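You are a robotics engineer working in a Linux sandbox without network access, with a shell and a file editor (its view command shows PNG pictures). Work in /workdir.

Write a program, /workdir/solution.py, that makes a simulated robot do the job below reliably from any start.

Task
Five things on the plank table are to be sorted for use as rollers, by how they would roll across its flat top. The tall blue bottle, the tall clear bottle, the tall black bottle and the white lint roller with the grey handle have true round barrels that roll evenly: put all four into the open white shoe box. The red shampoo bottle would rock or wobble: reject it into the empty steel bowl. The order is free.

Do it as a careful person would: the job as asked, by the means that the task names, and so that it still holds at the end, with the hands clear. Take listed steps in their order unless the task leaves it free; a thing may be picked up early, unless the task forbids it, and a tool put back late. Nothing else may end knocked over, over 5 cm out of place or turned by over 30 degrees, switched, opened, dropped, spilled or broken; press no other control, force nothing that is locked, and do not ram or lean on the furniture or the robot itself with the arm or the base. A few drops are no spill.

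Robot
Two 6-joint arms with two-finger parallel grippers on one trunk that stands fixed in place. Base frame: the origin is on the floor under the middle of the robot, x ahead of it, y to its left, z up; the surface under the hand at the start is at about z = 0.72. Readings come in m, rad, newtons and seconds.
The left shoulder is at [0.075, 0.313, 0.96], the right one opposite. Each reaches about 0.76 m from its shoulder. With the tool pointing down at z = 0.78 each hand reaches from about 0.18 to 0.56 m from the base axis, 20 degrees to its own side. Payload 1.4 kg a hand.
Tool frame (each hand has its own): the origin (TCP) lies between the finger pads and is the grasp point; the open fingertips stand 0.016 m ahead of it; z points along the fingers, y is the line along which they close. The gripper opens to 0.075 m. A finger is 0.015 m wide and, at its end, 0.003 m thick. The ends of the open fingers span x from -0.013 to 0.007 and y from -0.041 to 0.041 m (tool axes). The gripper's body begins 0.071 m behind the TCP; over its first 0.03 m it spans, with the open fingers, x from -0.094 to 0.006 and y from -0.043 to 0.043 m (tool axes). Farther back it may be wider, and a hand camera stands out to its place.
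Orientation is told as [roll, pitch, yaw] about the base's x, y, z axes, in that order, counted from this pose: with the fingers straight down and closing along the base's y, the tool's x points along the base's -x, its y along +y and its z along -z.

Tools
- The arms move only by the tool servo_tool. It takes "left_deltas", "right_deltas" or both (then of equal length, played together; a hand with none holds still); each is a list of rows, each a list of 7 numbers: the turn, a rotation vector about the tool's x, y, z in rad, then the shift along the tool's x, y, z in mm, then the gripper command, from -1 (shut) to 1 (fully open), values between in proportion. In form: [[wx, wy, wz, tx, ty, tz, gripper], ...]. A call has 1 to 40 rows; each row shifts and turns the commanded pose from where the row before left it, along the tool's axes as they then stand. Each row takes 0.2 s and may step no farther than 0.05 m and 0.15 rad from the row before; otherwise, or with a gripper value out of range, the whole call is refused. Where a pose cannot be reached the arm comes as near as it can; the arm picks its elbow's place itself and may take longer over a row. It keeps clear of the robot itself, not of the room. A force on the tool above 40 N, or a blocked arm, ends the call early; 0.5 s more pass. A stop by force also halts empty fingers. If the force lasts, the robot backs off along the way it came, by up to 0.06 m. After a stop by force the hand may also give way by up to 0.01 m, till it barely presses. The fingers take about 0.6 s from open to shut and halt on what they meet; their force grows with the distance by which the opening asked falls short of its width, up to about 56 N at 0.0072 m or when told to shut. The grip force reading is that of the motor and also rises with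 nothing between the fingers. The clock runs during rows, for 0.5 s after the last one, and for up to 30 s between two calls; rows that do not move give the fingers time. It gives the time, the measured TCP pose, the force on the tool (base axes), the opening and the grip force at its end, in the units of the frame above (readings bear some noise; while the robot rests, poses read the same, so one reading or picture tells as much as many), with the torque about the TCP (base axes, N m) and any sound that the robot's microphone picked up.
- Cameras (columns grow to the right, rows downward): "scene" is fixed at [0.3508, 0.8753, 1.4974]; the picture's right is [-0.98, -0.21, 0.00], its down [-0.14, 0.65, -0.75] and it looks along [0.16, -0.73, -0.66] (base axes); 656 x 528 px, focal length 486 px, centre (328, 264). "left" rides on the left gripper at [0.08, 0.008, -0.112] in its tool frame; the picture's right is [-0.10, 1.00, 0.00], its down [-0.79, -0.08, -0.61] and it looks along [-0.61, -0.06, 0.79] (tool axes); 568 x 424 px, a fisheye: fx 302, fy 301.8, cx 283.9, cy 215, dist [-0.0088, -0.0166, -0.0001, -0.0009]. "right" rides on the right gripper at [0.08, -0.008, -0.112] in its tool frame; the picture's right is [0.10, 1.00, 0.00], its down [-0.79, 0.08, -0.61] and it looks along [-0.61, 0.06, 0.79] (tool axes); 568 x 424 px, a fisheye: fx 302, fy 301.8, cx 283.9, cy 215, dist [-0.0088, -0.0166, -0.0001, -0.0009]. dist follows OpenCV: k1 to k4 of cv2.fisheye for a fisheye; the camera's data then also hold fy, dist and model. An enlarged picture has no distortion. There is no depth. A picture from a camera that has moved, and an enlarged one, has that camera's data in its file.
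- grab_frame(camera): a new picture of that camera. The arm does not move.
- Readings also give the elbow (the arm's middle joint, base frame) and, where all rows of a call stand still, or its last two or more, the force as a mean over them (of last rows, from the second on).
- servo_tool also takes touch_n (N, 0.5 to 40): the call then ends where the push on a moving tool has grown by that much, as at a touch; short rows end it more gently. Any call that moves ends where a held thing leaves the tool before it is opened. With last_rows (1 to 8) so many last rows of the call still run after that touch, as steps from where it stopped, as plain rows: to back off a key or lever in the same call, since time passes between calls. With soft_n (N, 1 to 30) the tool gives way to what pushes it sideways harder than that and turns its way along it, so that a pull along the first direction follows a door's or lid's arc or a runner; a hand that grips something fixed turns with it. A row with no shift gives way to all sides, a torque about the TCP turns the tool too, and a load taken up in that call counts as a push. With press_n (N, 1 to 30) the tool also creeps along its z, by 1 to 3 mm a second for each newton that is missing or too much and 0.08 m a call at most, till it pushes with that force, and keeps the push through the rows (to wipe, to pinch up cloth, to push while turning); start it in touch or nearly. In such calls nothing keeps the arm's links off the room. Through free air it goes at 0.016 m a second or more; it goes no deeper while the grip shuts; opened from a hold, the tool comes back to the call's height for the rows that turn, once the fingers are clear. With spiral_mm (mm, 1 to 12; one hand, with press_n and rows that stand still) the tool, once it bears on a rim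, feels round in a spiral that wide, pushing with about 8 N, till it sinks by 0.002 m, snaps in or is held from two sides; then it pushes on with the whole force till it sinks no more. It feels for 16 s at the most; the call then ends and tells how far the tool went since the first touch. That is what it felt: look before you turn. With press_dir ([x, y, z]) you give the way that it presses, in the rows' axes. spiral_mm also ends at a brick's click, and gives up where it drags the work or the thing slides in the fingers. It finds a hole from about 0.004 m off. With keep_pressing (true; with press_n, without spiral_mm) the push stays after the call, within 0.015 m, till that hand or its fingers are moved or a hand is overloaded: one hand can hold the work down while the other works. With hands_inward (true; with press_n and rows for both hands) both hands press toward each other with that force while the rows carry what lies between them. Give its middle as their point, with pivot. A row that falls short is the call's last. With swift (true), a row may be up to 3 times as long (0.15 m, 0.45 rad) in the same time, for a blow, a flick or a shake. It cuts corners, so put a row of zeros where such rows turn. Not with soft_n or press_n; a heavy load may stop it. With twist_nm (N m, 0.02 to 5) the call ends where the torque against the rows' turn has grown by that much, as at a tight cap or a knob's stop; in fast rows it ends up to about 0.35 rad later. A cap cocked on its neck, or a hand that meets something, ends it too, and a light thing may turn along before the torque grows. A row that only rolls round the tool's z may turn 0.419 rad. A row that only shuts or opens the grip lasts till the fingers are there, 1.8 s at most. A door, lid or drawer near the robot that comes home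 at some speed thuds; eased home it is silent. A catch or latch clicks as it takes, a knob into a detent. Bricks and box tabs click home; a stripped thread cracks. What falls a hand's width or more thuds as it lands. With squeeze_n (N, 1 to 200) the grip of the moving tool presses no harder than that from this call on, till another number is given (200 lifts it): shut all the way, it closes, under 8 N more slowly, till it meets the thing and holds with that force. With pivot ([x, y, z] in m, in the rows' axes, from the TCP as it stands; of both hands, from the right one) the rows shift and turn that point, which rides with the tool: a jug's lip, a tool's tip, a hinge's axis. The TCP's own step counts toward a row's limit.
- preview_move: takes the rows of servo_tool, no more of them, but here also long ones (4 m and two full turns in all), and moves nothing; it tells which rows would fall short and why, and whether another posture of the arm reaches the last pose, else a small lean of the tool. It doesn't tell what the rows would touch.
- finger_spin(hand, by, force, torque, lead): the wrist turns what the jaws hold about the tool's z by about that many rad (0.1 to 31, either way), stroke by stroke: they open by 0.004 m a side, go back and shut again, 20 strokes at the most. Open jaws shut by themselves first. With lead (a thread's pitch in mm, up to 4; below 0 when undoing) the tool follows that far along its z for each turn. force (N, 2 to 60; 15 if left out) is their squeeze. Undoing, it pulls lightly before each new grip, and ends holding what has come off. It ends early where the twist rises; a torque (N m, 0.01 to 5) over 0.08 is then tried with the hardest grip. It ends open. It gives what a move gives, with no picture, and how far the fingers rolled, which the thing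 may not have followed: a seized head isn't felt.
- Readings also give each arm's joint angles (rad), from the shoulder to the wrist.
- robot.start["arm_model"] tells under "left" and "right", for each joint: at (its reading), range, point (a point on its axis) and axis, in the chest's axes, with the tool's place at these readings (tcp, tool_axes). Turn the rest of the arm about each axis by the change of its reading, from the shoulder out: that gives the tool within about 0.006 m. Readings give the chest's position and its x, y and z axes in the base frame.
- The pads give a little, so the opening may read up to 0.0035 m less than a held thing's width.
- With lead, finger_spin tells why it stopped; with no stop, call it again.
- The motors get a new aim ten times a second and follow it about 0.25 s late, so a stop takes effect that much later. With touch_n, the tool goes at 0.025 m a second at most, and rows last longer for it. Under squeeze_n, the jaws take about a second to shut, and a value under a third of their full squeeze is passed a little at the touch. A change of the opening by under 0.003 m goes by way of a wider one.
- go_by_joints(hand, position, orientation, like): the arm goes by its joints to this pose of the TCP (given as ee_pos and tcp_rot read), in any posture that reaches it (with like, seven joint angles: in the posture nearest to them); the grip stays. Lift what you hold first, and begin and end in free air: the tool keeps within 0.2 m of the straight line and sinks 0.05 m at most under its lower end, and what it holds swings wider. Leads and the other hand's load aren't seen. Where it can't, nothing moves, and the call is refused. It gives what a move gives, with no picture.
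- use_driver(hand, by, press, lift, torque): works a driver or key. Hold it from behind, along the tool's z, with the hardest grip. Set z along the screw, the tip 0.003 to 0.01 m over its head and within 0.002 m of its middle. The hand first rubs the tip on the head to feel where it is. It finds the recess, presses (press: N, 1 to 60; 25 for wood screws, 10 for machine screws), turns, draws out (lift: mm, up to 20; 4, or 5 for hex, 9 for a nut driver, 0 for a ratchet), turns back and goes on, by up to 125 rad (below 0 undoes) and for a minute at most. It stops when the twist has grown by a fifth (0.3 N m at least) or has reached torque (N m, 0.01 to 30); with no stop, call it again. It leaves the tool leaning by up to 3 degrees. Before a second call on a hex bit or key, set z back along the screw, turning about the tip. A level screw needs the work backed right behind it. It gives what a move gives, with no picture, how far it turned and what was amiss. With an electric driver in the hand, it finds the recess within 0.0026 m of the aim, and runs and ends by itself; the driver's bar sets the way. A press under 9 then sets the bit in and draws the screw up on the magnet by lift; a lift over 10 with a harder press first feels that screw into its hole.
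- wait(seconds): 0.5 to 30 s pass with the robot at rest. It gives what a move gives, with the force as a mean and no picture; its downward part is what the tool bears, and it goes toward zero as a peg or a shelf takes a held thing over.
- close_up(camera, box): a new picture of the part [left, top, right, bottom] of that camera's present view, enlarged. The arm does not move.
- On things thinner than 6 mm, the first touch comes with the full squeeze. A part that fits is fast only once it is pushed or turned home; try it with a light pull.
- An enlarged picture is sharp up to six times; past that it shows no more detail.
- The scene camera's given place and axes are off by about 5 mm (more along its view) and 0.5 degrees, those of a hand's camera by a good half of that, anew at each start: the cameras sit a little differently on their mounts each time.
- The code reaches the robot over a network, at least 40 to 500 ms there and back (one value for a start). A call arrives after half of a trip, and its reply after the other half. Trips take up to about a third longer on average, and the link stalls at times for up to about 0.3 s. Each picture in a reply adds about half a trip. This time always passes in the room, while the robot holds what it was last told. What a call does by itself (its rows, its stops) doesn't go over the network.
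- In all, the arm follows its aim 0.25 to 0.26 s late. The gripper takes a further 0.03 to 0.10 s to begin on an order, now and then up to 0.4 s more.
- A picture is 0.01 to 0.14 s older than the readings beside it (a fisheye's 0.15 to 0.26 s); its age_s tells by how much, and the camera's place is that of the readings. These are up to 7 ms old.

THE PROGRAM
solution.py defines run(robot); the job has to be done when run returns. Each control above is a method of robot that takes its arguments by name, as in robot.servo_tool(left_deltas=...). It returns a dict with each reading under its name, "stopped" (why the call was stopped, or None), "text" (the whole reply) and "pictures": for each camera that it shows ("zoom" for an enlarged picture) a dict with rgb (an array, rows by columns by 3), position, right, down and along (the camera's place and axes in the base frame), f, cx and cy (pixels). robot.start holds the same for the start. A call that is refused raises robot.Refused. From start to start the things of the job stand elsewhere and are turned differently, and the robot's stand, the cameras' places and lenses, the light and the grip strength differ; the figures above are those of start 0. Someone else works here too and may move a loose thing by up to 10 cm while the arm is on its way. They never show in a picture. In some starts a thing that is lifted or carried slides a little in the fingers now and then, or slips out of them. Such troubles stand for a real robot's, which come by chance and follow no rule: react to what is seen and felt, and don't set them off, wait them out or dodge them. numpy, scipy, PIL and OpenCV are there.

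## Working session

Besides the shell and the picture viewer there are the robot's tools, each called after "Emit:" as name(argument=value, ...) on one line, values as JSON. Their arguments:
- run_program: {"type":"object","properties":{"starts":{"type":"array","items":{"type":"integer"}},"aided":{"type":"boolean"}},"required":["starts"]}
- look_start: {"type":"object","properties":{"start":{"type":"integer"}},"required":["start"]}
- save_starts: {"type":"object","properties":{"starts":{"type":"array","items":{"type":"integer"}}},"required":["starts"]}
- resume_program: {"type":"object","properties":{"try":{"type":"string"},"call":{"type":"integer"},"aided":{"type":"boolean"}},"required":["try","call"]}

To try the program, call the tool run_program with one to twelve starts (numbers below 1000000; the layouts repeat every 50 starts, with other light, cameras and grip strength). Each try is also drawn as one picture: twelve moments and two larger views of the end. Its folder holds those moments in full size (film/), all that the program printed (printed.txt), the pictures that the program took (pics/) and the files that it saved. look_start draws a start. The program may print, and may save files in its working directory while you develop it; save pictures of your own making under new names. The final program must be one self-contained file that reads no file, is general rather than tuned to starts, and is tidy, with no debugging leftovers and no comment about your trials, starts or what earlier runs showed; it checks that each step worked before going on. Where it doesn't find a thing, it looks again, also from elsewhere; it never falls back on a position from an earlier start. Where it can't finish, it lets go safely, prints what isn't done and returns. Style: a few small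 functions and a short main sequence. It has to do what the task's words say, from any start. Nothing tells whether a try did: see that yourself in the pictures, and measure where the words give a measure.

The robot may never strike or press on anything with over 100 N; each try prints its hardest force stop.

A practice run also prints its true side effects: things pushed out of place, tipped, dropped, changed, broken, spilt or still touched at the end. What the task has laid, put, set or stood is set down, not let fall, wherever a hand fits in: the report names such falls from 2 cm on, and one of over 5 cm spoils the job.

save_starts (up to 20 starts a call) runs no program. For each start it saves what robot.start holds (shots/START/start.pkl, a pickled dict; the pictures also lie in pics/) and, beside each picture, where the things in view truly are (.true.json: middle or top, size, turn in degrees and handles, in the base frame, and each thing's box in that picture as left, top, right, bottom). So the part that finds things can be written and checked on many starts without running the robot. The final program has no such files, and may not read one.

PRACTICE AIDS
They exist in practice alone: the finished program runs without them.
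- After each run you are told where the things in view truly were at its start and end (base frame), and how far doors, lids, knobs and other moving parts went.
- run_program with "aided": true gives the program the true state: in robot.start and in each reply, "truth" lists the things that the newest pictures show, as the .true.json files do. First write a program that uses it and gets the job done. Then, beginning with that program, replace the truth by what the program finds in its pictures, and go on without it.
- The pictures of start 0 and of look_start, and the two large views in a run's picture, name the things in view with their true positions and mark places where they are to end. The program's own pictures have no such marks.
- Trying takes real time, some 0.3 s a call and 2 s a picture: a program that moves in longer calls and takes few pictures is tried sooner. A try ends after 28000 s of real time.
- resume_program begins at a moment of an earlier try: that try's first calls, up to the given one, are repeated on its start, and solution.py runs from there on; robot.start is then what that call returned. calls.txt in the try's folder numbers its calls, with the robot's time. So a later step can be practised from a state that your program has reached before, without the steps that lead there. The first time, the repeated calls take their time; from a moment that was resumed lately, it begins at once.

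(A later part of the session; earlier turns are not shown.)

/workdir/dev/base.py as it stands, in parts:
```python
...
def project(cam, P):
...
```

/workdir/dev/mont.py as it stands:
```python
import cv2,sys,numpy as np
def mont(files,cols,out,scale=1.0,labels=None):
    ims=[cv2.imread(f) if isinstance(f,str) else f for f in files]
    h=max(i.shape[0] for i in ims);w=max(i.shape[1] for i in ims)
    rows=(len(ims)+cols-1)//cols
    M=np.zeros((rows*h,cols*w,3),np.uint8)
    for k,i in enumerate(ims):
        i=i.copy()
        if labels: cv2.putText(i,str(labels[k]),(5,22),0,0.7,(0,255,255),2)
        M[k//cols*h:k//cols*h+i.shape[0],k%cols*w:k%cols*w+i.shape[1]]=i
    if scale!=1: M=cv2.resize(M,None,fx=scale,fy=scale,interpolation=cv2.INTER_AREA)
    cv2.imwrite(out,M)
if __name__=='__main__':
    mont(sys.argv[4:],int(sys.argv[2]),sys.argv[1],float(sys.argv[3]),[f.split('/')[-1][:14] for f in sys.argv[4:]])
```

Emit:
run_program(starts=[16,22], aided=true)

```text
start 16: the program ran to its end; ended at 14 s after 20 calls; force stops 0; side effects: none; picture: runs/004_start16/film.png
truly, at the start (base frame, m): lint roller middle [0.462, 0.344, 0.746], turned -61.0 degrees; shoe box middle [0.612, 0.055, 0.778], turned 90.0 degrees; empty black bottle middle [0.455, -0.159, 0.829], turned 4.0 degrees; empty clear bottle middle [0.413, 0.024, 0.819], turned 113.0 degrees; empty blue bottle middle [0.426, 0.178, 0.839], turned 128.0 degrees; red shampoo bottle middle [0.445, -0.247, 0.794], turned 164.0 degrees; bright steel rinse bowl middle [0.502, -0.438, 0.748], turned 73.0 degrees; lid middle [0.426, 0.178, 0.953], turned 128.0 degrees; lid middle [0.455, -0.159, 0.933], turned 4.0 degrees; lid middle [0.413, 0.024, 0.913], turned 113.0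 degrees; lid middle [0.445, -0.247, 0.863], turned 164.0 degrees; soap pump middle [0.665, 0.475, 0.854], slid to -0.0 (shut 0.0, open 0.013)
truly, at the end (base frame, m): lint roller middle [0.462, 0.344, 0.746], turned -61.0 degrees; shoe box middle [0.612, 0.055, 0.778], turned 90.0 degrees; empty black bottle middle [0.455, -0.159, 0.829], turned 4.0 degrees; empty clear bottle middle [0.413, 0.024, 0.819], turned 113.0 degrees; empty blue bottle middle [0.426, 0.178, 0.839], turned 128.0 degrees; red shampoo bottle middle [0.445, -0.247, 0.794], turned 164.0 degrees; bright steel rinse bowl middle [0.502, -0.438, 0.748], turned 73.0 degrees; lid middle [0.455, -0.159, 0.933], turned 4.0 degrees; lid middle [0.413, 0.024, 0.913], turned 113.0 degrees; lid middle [0.445, -0.247, 0.863], turned 164.0 degrees; lid middle [0.426, 0.178, 0.953], turned 128.0 degrees; drying time dial middle [0.835, 0.487, 0.908], turned to -60.0 degrees (shut -60.0, open 60.0); soap pump middle [0.665, 0.475, 0.854], slid to -0.0 (shut 0.0, open 0.013); shoelace middle [0.77, 0.351, 0.722]; shoelace middle [0.672, 0.344, 0.722]; glass case lid middle [0.939, 0.15, 0.745], turned to -0.0 degrees (shut 0.0, open 105.0)
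truly, parts that move: soap pump slides from 0 (shut) to 13 (open) mm: -0 at the start, -0 to -0 on the way, -0 at the end; stain remover spray trigger turns from 0 (shut) to 20 (open) degrees: -0 at the start, -0 to -0 on the way, -0 at the end; drying time dial turns from -60 (shut) to 60 (open) degrees: -60 at the start, -60 to -60 on the way, -60 at the end; glass case lid turns from 0 (shut) to 105 (open) degrees: -0 at the start, -0 to -0 on the way, -0 at the end
lint roller None (528, 656, 3) ['stopped', 'text', '4.84 times; it has an f, cx and cy of its own', 'truth', 'pictures']
empty black bottle None (528, 656, 3) ['stopped', 'text', '4.59 times; it has an f, cx and cy of its own', 'truth', 'pictures']
empty clear bottle None (528, 656, 3) ['stopped', 'text', '4.71 times; it has an f, cx and cy of its own', 'truth', 'pictures']
empty blue bottle None (528, 656, 3) ['stopped', 'text', '4.76 times; it has an f, cx and cy of its own', 'truth', 'pictures']
red shampoo bottle None (528, 656, 3) ['stopped', 'text', '4.63 times; it has an f, cx and cy of its own', 'truth', 'pictures']
bright steel rinse bowl None (528, 656, 3) ['stopped', 'text', '4.55 times; it has an f, cx and cy of its own', 'truth', 'pictures']
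t 2.4 real 1.1 err [ 0.3  0.9 -0.6] [0.2 0.2 0. ] None [] [2.1, -0.1, 3.5]
t 3.3 real 0.8 err [ 0.3  0.9 -0.6] [0.2 0.2 0. ] None [] [0.8, -0.2, 1.7]
t 4.2 real 0.5 err [ 0.3  0.9 -0.6] [0.2 0.2 0. ] None [] [2.4, 0.5, 2.8]
t 5.9 real 1.3 err [-1.7  2.4  2.6] [0.1 0.3 0.1] None [] [-0.7, -0.2, 2.3]
t 9.0 real 2.3 err [ 1.5 -0.9 -3.2] [ 0.2  0.6 -0.2] None [] [3.8, -0.2, 2.8]
t 12.2 real 2.1 err [ 1.5  0.4 -1.9] [-0.4  0.6  0.2] None [] [3.6, 0.2, 2.7]
t 14.3 real 1.2 err [-0.7  3.2  9.1] [-0.3 -0.5  0.4] None [] [-12.7, 2.0, -2.1]
t: 14.3
left_ee_pos: [0.7493, 0.2032, 1.0591]
left_tcp_rot: [-0.028, -1.409, -0.115]
left_wrist_force: [-12.7, 2.0, -2.1]
left_moment: [-0.07, -0.14, -0.03]
left_gripper_width: 0.075
left_grasp_force: 0.1
left_joint angles: [0.138, 0.824, 0.0, 0.981, -0.072, 1.566, 0.003]
left_elbow: [0.272, 0.271, 1.139]
right_ee_pos: [0.2469, -0.1143, 1.0272]
right_tcp_rot: [0.007, 0.0, 0.002]
right_wrist_force: [-0.5, 0.1, 0.2]
right_moment: [0.0, -0.04, 0.0]
right_gripper_width: 0.075
right_grasp_force: 0.0
right_joint angles: [0.674, 0.103, 0.0, 1.529, 1.504, 1.566, 0.672]
right_elbow: [0.097, -0.271, 1.223]
left joints allow a turn about the tool's z of: [1.92, -1.92]
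chest position: [-0.0, -0.0, 0.9599]
chest axes: [[1.0, 0.0, 0.0], [0.0, 1.0, 0.0], [0.0, 0.0, 1.0]]

start 22: the program ran to its end; ended at 19 s after 20 calls; force stops 0; side effects: none; picture: runs/004_start22/film.png
truly, at the start (base frame, m): lint roller middle [0.498, 0.386, 0.746], turned 97.0 degrees; shoe box middle [0.612, 0.105, 0.778], turned 90.0 degrees; empty black bottle middle [0.423, -0.026, 0.829], turned 63.0 degrees; empty clear bottle middle [0.446, 0.08, 0.819], turned -27.0 degrees; empty blue bottle middle [0.446, 0.188, 0.839], turned -103.0 degrees; red shampoo bottle middle [0.451, -0.139, 0.794], turned -180.0 degrees; bright steel rinse bowl middle [0.501, -0.408, 0.748], turned 105.0 degrees; lid middle [0.451, -0.139, 0.863], turned -180.0 degrees; lid middle [0.423, -0.026, 0.933], turned 63.0 degrees; green basket middle [0.702, -0.244, 0.751], turned 93.0 degrees; clothes peg jaw middle [0.705, -0.277, 0.729], turned to -0.0 degrees (shut 0.0, open 15.0); lid middle [0.446, 0.188, 0.953], turned -103.0 degrees; clothes peg jaw middle [0.708, -0.304, 0.729], turned to -0.0 degrees (shut 0.0, open 15.0); clothes peg jaw middle [0.705, -0.222, 0.729], turned to -0.0 degrees (shut 0.0, open 15.0); clothes peg middle [0.701, -0.216, 0.729], turned -175.0 degrees; clothes peg jaw middle [0.708, -0.196, 0.729], turned to -0.0 degrees (shut 0.0, open 15.0)
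truly, at the end (base frame, m): lint roller middle [0.498, 0.386, 0.746], turned 97.0 degrees; shoe box middle [0.612, 0.105, 0.778], turned 90.0 degrees; empty black bottle middle [0.423, -0.026, 0.829], turned 63.0 degrees; empty clear bottle middle [0.446, 0.08, 0.819], turned -27.0 degrees; empty blue bottle middle [0.446, 0.188, 0.839], turned -103.0 degrees; red shampoo bottle middle [0.451, -0.139, 0.794], turned -180.0 degrees; bright steel rinse bowl middle [0.501, -0.408, 0.748], turned 105.0 degrees; lid middle [0.451, -0.139, 0.863], turned -180.0 degrees; lid middle [0.423, -0.026, 0.933], turned 63.0 degrees; lid middle [0.446, 0.188, 0.953], turned -103.0 degrees; green basket middle [0.702, -0.244, 0.751], turned 93.0 degrees; clothes peg jaw middle [0.705, -0.277, 0.729], turned to -0.0 degrees (shut 0.0, open 15.0); clothes peg jaw middle [0.708, -0.304, 0.729], turned to -0.0 degrees (shut 0.0, open 15.0); glass case lid middle [0.939, 0.2, 0.745], turned to -0.0 degrees (shut 0.0, open 105.0); clothes peg jaw middle [0.705, -0.222, 0.729], turned to -0.0 degrees (shut 0.0, open 15.0); clothes peg middle [0.701, -0.216, 0.729], turned -175.0 degrees
truly, parts that move: clothes peg jaw turns from 0 (shut) to 15 (open) degrees: -0 at the start, -0 to -0 on the way, -0 at the end; clothes peg jaw turns from 0 (shut) to 15 (open) degrees: -0 at the start, -0 to -0 on the way, -0 at the end; clothes peg jaw turns from 0 (shut) to 15 (open) degrees: -0 at the start, -0 to -0 on the way, -0 at the end; clothes peg jaw turns from 0 (shut) to 15 (open) degrees: -0 at the start, -0 to -0 on the way, -0 at the end; glass case lid turns from 0 (shut) to 105 (open) degrees: -0 at the start, -0 to -0 on the way, -0 at the end
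lint roller None (528, 656, 3) ['stopped', 'text', '4.40 times; it has an f, cx and cy of its own', 'truth', 'pictures']
empty black bottle None (528, 656, 3) ['stopped', 'text', '3.64 times; it has an f, cx and cy of its own', 'truth', 'pictures']
empty clear bottle None (528, 656, 3) ['stopped', 'text', '3.83 times; it has an f, cx and cy of its own', 'truth', 'pictures']
empty blue bottle None (528, 656, 3) ['stopped', 'text', '4.03 times; it has an f, cx and cy of its own', 'truth', 'pictures']
red shampoo bottle None (528, 656, 3) ['stopped', 'text', '3.43 times; it has an f, cx and cy of its own', 'truth', 'pictures']
bright steel rinse bowl None (528, 656, 3) ['stopped', 'text', '2.95 times; it has an f, cx and cy of its own', 'truth', 'pictures']
t 4.2 real 1.7 err [-0.3  1.7  1.2] [-0.2  0.4 -0. ] None [] [2.4, 3.1, 4.3]
t 5.6 real 0.9 err [-0.3  1.5  1.2] [-0.2  0.4 -0. ] None [] [1.1, 1.7, 3.4]
t 7.0 real 0.8 err [-0.3  1.5  1.1] [-0.2  0.4 -0. ] None [] [2.2, 1.5, 3.1]
t 9.1 real 1.2 err [-4.6  1.6 -0.9] [ 0.1  0.5 -0.3] None [] [-5.3, -0.6, -3.7]
t 12.7 real 2.7 err [ 1.  -1.2 -1.8] [ 0.2  0.5 -0.4] None [] [6.2, 0.0, 3.5]
t 16.2 real 2.3 err [ 1.4  1.7 -0.1] [-0.5  0.3  0.6] None [] [2.7, 1.5, 2.2]
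t 18.8 real 1.4 err [-0.6  4.   7.1] [-0.3 -0.5  0.4] None [] [-14.8, 1.3, -3.8]
t: 18.8
left_ee_pos: [0.7494, 0.204, 1.0571]
left_tcp_rot: [-0.023, -1.41, -0.12]
left_wrist_force: [-14.8, 1.3, -3.8]
left_moment: [-0.02, -0.15, 0.08]
left_gripper_width: 0.075
left_grasp_force: 0.1
left_joint angles: [0.136, 0.824, 0.0, 0.99, -0.082, 1.564, 0.002]
left_elbow: [0.272, 0.271, 1.139]
right_ee_pos: [0.3985, -0.2985, 0.8844]
right_tcp_rot: [-0.007, -0.005, 0.01]
right_wrist_force: [-0.1, 0.3, -0.2]
right_moment: [0.0, 0.03, 0.0]
right_gripper_width: 0.075
right_grasp_force: 0.1
right_joint angles: [0.007, 0.468, 0.0, 1.627, 1.042, 1.578, -0.003]
right_elbow: [0.199, -0.2991, 1.196]
left joints allow a turn about the tool's z of: [1.92, -1.92]
chest position: [0.0001, 0.0, 0.9599]
chest axes: [[1.0, 0.0, 0.0], [0.0, 1.0, 0.0], [0.0, 0.0, 1.0]]
```

```bash
cd /workdir && ls runs/004_start16 runs/004_start16/pics | head -60 && cat runs/004_start16/calls.txt | cut -c1-200 | head -12 && python3 -c "
import sys,pickle; sys.path.insert(0,'dev')
from mont import mont
import numpy as np
L=[];H=[]
for s in (16,22):
    log=pickle.load(open(f'runs/004_start{s}/log.pkl','rb'))
    g=lambda r:(255*(r['pictures']['zoom']['rgb'][...,::-1]/255.)**0.6).astype(np.uint8)
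    L+= [g(r) for n,r in log if n not in('move','hand')]
    H+= [g(r) for n,r in log if n=='hand'][2:]
mont([L[i] for i in (0,1,3,4,5,7,8,10,11)],3,'dev/m1.png',0.9)
mont([H[i] for i in (0,1,2,3,4,5,6,7,8)],3,'dev/m2.png',0.9)
"
```

```text
runs/004_start16:
calls.txt
film
film.png
log.pkl
pics
printed.txt
solution.py

runs/004_start16/pics:
000_left.json
000_left.png
000_right.json
000_right.png
000_scene.json
000_scene.png
001_zoom.json
001_zoom.png
002_zoom.json
002_zoom.png
003_zoom.json
003_zoom.png
004_zoom.json
004_zoom.png
005_zoom.json
005_zoom.png
006_zoom.json
006_zoom.png
008_zoom.json
008_zoom.png
010_zoom.json
010_zoom.png
012_zoom.json
012_zoom.png
015_zoom.json
015_zoom.png
017_zoom.json
017_zoom.png
020_zoom.json
020_zoom.png
022_zoom.json
022_zoom.png
1 0.1 s close_up
2 0.2 s close_up
3 0.3 s close_up
4 0.5 s close_up
5 0.6 s close_up
6 0.7 s close_up
7 2.4 s servo_tool
8 2.4 s close_up
9 3.3 s servo_tool
10 3.4 s close_up
11 4.2 s servo_tool
12 4.3 s close_up
```

View /workdir/dev/m1.png

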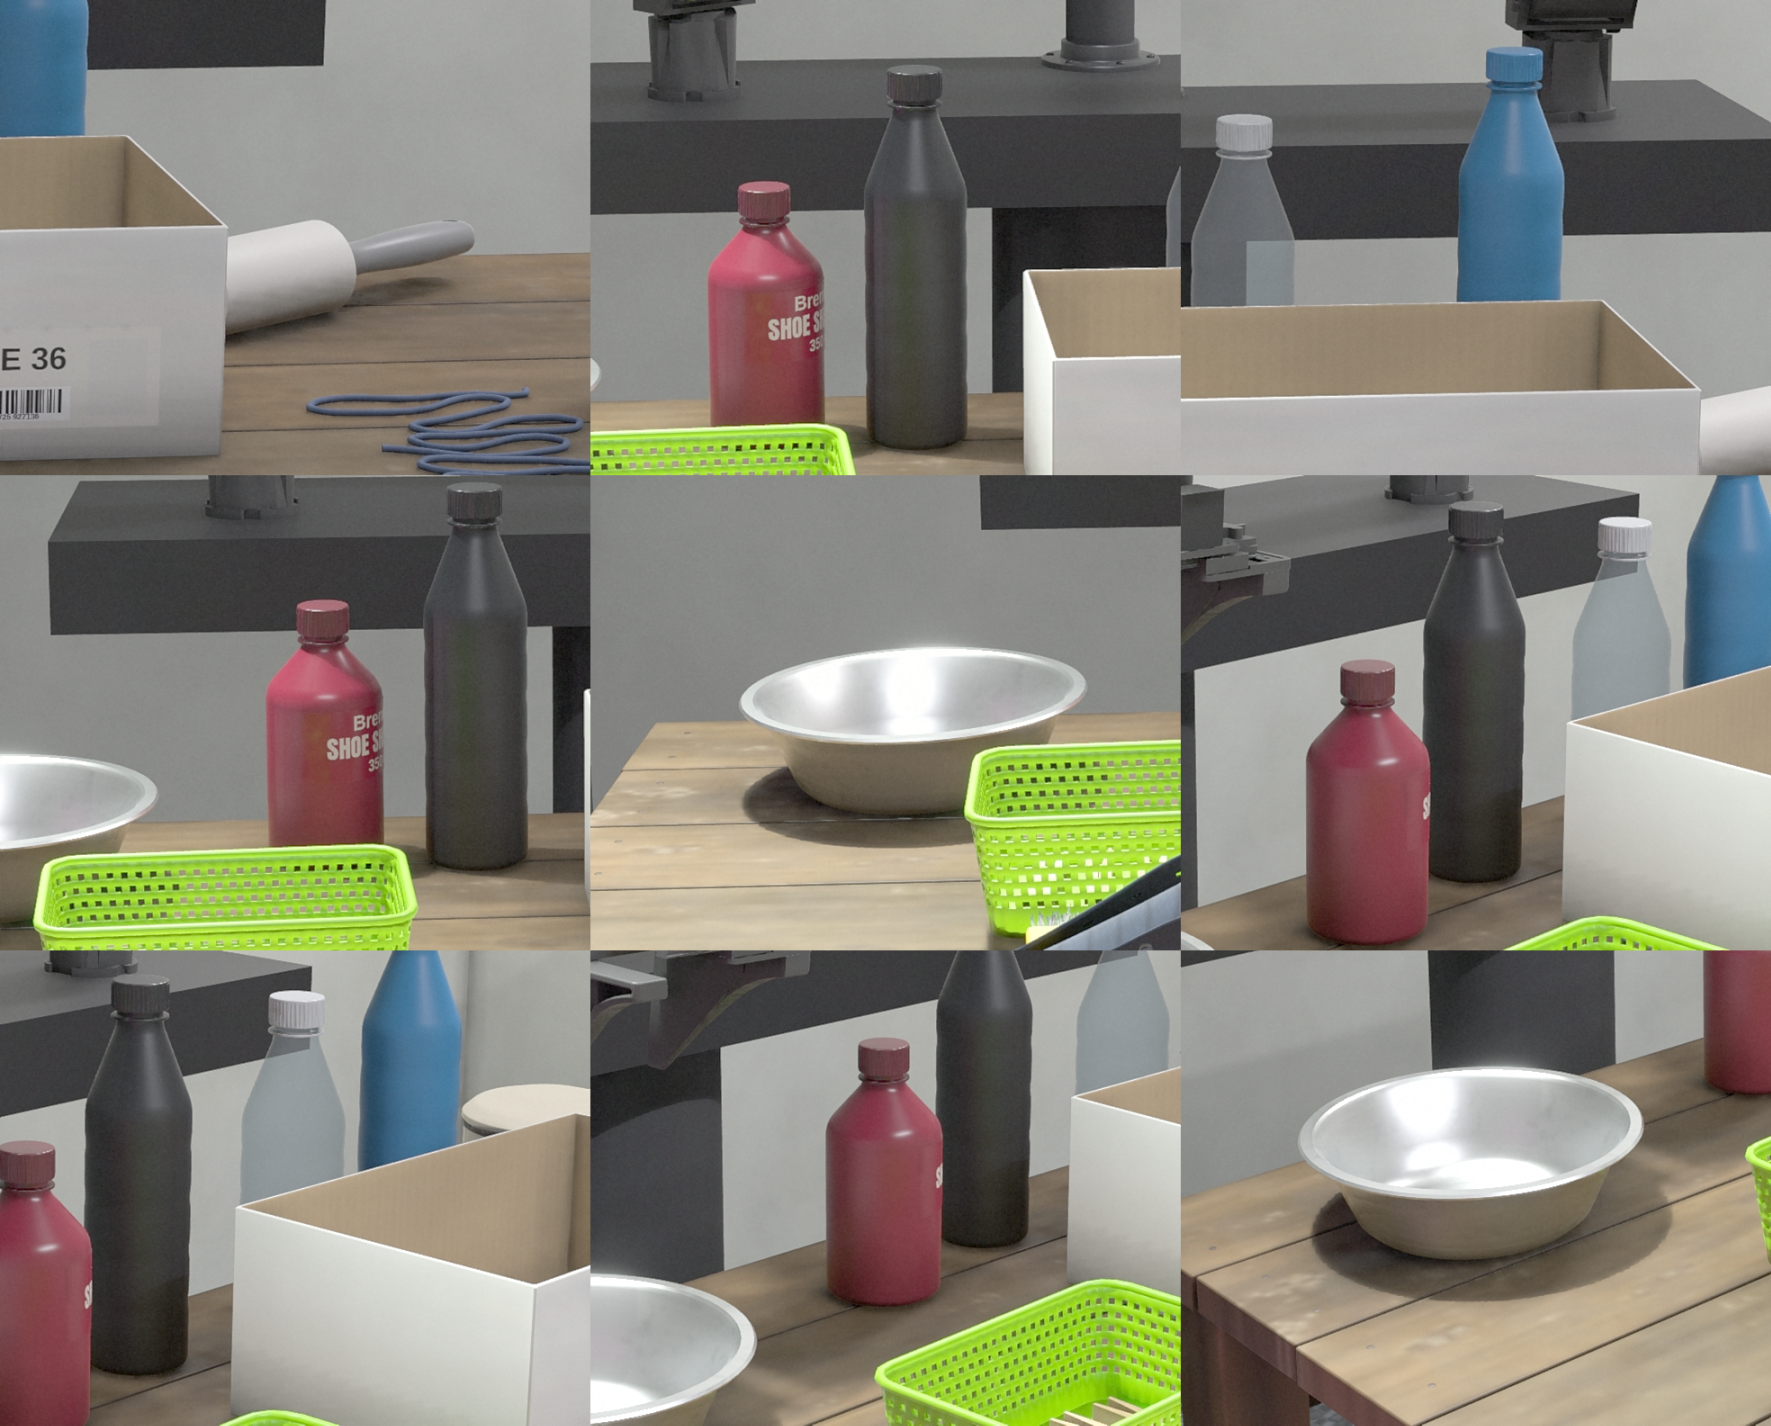

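View /workdir/dev/m2.png

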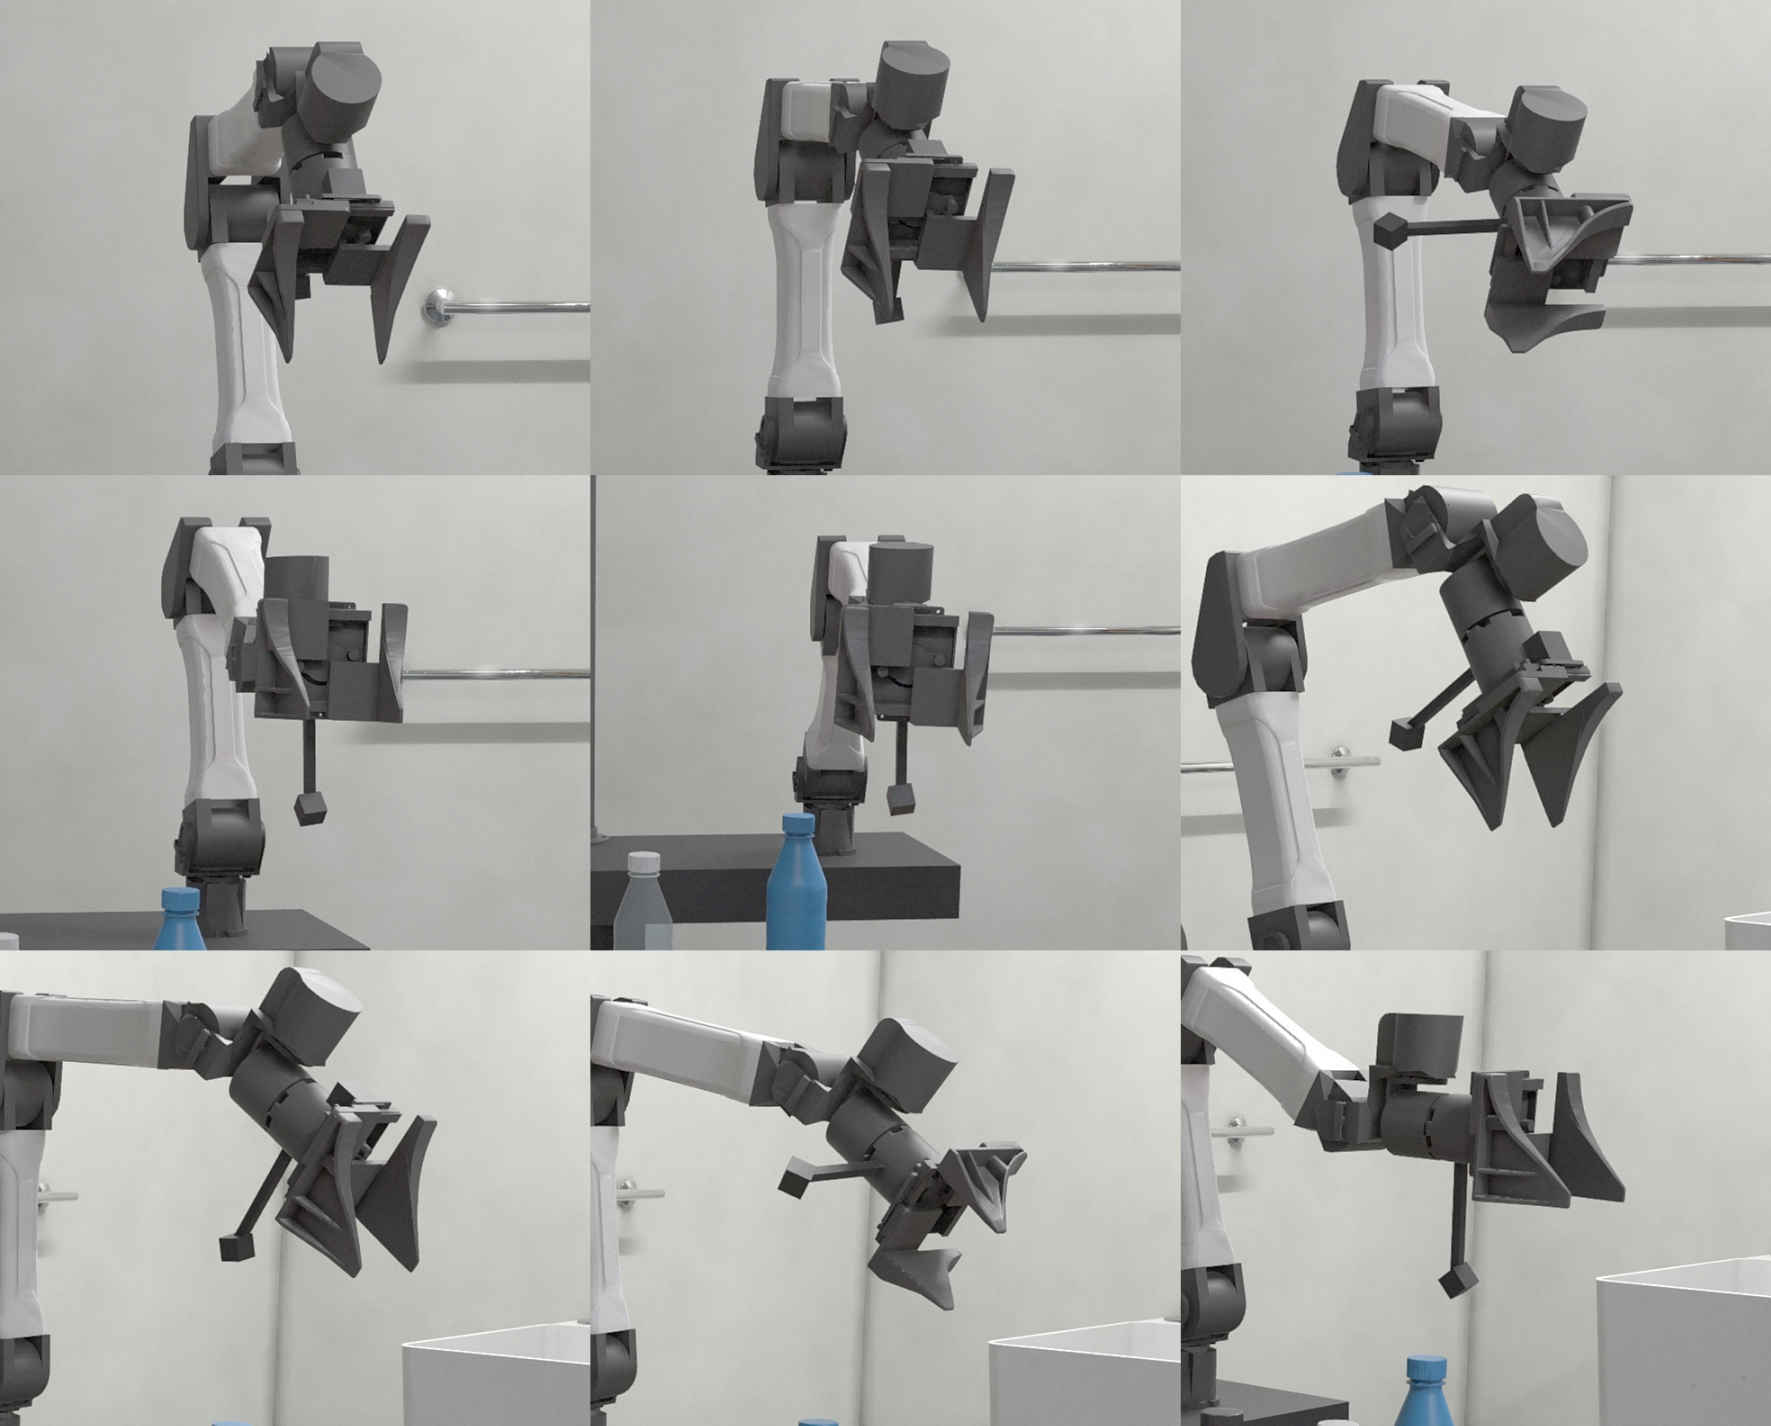

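```bash
cd /workdir && cat > dev/cal.py <<'E'
"""dev tool: fit the true camera pose from things at known places"""
import sys,json,pickle
sys.path.insert(0,'/workdir/dev')
from base import *
from scipy.ndimage import map_coordinates, gaussian_filter
from scipy.optimize import least_squares
TZ=0.72
def bottle(H,R,sh,rc=.016):
    return [[(0,R-.004),(.005,R),(sh-.004,R),(sh+.004,R-.001 if R<.031 else R-.003),(H-.024,.0135)],[(H-.016,rc),(H,rc-.0005)]]
SH={'empty blue bottle':bottle(.241,.03,.157),'empty black bottle':bottle(.221,.03,.145),'empty clear bottle':bottle(.201,.03,.132),'red shampoo bottle':bottle(.151,.034,.101,.015),
 'bright steel rinse bowl':[[(.054,.097),(.056,.097)]],'lint roller':[[(0.005,.0255),(.105,.0255)]]}
def rings(prof,b,a):
    u=np.cross(a,[.3,.5,.81]);u/=np.linalg.norm(u);v=np.cross(a,u)
    t=np.linspace(0,2*np.pi,48,endpoint=False)
    c=np.outer(np.cos(t),u)+np.outer(np.sin(t),v)
    return np.vstack([b+h*a+r*c for h,r in prof])
def hull(P,eye,step=.005):
    d=P-eye; w=d.mean(0);w/=np.linalg.norm(w);u=np.cross(w,[.1,.9,.2]);u/=np.linalg.norm(u);v=np.cross(w,u)
    q=np.stack([d@u/(d@w),d@v/(d@w)],1).astype(np.float32)*1000
    H=P[cv2.convexHull(q,returnPoints=False)[:,0]];H=np.vstack([H,H[:1]])
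    L=np.r_[0,np.cumsum(np.linalg.norm(np.diff(H,axis=0),axis=1))]
    s=np.arange(0,L[-1],step)
    f=lambda s:np.stack([np.interp(s,L,H[:,k],period=L[-1]) for k in range(3)],1)
    return f(s),f(s+.001)-f(s-.001)
def parts(truth):
    out=[]
    for o in truth:
        n=o['name']
        if n in SH and o.get('tilt',0)==0:
            c=np.array(o['centre'])
            if n=='lint roller':
                y=np.radians(o['yaw']);a=-np.array([np.cos(y),np.sin(y),0]);b=c-.1085*a
            else: a=np.array([0,0,1.]);b=np.array([c[0],c[1],o['foot_top_z'][0]])
            out+=[(n,rings(p,b,a)) for p in SH[n]]
        if n=='shoe box':
            R=Rot.from_euler('z',o['yaw'],degrees=True).as_matrix()
            P=np.array([[x,y,z] for x in(-.1555,.1555) for y in(-.0955,.0955) for z in(-.058,.058)])@R.T+o['centre']
            out.append((n,P))
    return out
def turned(cam,x):
    R=Rot.from_rotvec(x[:3]).as_matrix()
    return {**cam,'position':cam['position']+x[3:6],**{k:R@cam[k] for k in('right','down','along')}}
def handmask(cam):
    m=np.zeros(cam['rgb'].shape[:2],np.uint8)
    if cam.get('model')!='fisheye': return m
    return m
def samples(cam,ps,mask=None):
    S=[];occ=np.zeros(cam['rgb'].shape[:2],np.uint8) if mask is None else mask.copy()
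    ps=sorted(ps,key=lambda p:np.linalg.norm((p[1].mean(0)-cam['position'])*[1,1,.3 if p[0]!='shoe box' else 1])+(0.3 if p[0]=='shoe box' else 0)-(0.02 if len(p[1])==96 else 0))
    for n,P in ps:
        if ((P-cam['position'])@cam['along']).min()<0.02: continue
        X,T=hull(P,cam['position']);uv=project(cam,X)
        h,w=occ.shape
        ok=(uv[:,0]>8)&(uv[:,0]<w-9)&(uv[:,1]>8)&(uv[:,1]<h-9)
        ok[ok]=occ[uv[ok,1].astype(int),uv[ok,0].astype(int)]==0
        S.append((X[ok],T[ok]))
        cv2.fillPoly(occ,[np.clip(uv,-2000,2000).round().astype(np.int32)],1)
    return np.vstack([s[0] for s in S]),np.vstack([s[1] for s in S])
def feat(cam,s=1.0):
    return cv2.GaussianBlur(np.log(cam['rgb'].astype(np.float32)+12),(0,0),s)
def look(F,uv):
    sh=uv.shape[:-1]
    u=uv.reshape(-1,uv.shape[-2],2).astype(np.float32)-.5
    return cv2.remap(F,u[...,0],u[...,1],cv2.INTER_LINEAR,borderMode=cv2.BORDER_REPLICATE).reshape(*sh,-1)
def normals(cam,X,T):
    uv=project(cam,X);t=project(cam,X+T)-uv;t/=np.linalg.norm(t,axis=1,keepdims=True)+1e-9
    return uv,np.stack([t[:,1],-t[:,0]],1)
def contrast(d):
    m=d.mean(-1,keepdims=True)
    return np.sqrt(m[...,0]**2+6*((d-m)**2).sum(-1))
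def fitcam(cam,truth,mask=None,rng=.1,ps=None):
    ps=ps or parts(truth);X,T=samples(cam,ps,mask)
    F=feat(cam,2.);uv,n=normals(cam,X,T)
    best=[]
    ax=np.array([cam['right'],cam['down'],cam['along']])
    g=np.arange(-rng,rng+1e-6,.01*300/cam['f'])
    for r in np.arange(-rng,rng+1e-6,.02) if rng>.03 else [0]:
        for a in g:
            U=np.array([project(turned(cam,np.r_[np.array([a,b,r])@ax,0,0,0]),X) for b in g])
            sc=np.minimum(contrast(look(F,U+2.5*n)-look(F,U-2.5*n)),.5).mean(1)
            best.append((sc.max(),a,g[sc.argmax()],r))
    x=np.r_[np.array(max(best)[1:])@ax,0,0,0]
    F=feat(cam,1.)
    for w in(7,5,4,3,2.5,2.5):
        c=turned(cam,x);X,T=samples(c,ps,mask);uv,n=normals(c,X,T)
        s=np.linspace(-w,w,41)
        U=uv[:,None]+s[None,:,None]*n[:,None]
        e=contrast(look(F,U+.7*n[:,None])-look(F,U-.7*n[:,None]))
        k=(e*np.exp(-.5*(s/w)**2)).argmax(1);ok=(k>0)&(k<40)&(e[np.arange(len(k)),k]>.05)
        tg=U[np.arange(len(k)),k]
        res=lambda x:np.r_[((project(turned(cam,x),X[ok])-tg[ok])*n[ok]).sum(1),x[3:]/.02]
        x=least_squares(res,x,loss='cauchy',f_scale=w/4).x
    r=res(x)[:-3]
    return x,(np.abs(r)<1).sum()/len(ok),X
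def draw(cam,X,z=2,gam=.7):
    im=(255*(cam['rgb'][...,::-1]/255.)**gam).astype(np.uint8);im=cv2.resize(im,None,fx=z,fy=z,interpolation=cv2.INTER_CUBIC)
    for u,v in project(cam,X)*z: cv2.circle(im,(int(u*16-8),int(v*16-8)),16,(0,255,0),-1,cv2.LINE_AA,4)
    return im
def truth_of(s):
    T={}
    for c in('scene','left','right'):
        for o in json.load(open(f'/workdir/shots/{s}/pics/000_{c}.true.json'))['things']: T[o['name']]=o
    return list(T.values())
E
python3 - <<'E'
import sys; sys.path.insert(0,'/workdir/dev')
from cal import *
from mont import mont
ims=[]
for c in('left','right'):
    st=np.array([cv2.imread(f'shots/{s}/pics/000_{c}.png').astype(np.float32).mean(2) for s in range(30)])
    st/=np.percentile(st,90,axis=(1,2))[:,None,None]
    ims.append(cv2.cvtColor(np.clip(np.percentile(st,75,axis=0)**.6*255,0,255).astype(np.uint8),cv2.COLOR_GRAY2BGR))
    for x in range(0,568,50): cv2.line(ims[-1],(x,0),(x,424),(0,90,0),1)
    for y in range(0,424,50): cv2.line(ims[-1],(0,y),(568,y),(0,90,0),1)
mont(ims,2,'dev/m1.png',1.5)
log=pickle.load(open('runs/004_start22/log.pkl','rb'))
ims=[]
for i in (1,2):
    cam=log[i][1]['pictures']['zoom'];x,q,X=fitcam(cam,truth_of(22),rng=.02);print(np.degrees(x[:3]),x[3:],q)
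    ims.append(draw(turned(cam,x),X,1.5))
mont(ims,2,'dev/m2.png',1)
E
```

```text
[-0.10050038 -0.15365881 -0.29035068] [-0.00457396 -0.00186678 -0.00857259] 0.6059225512528473
[ 0.33265764 -0.19345661 -0.72788103] [-0.01881074 -0.00431584 -0.01717693] 0.4898876404494382
```

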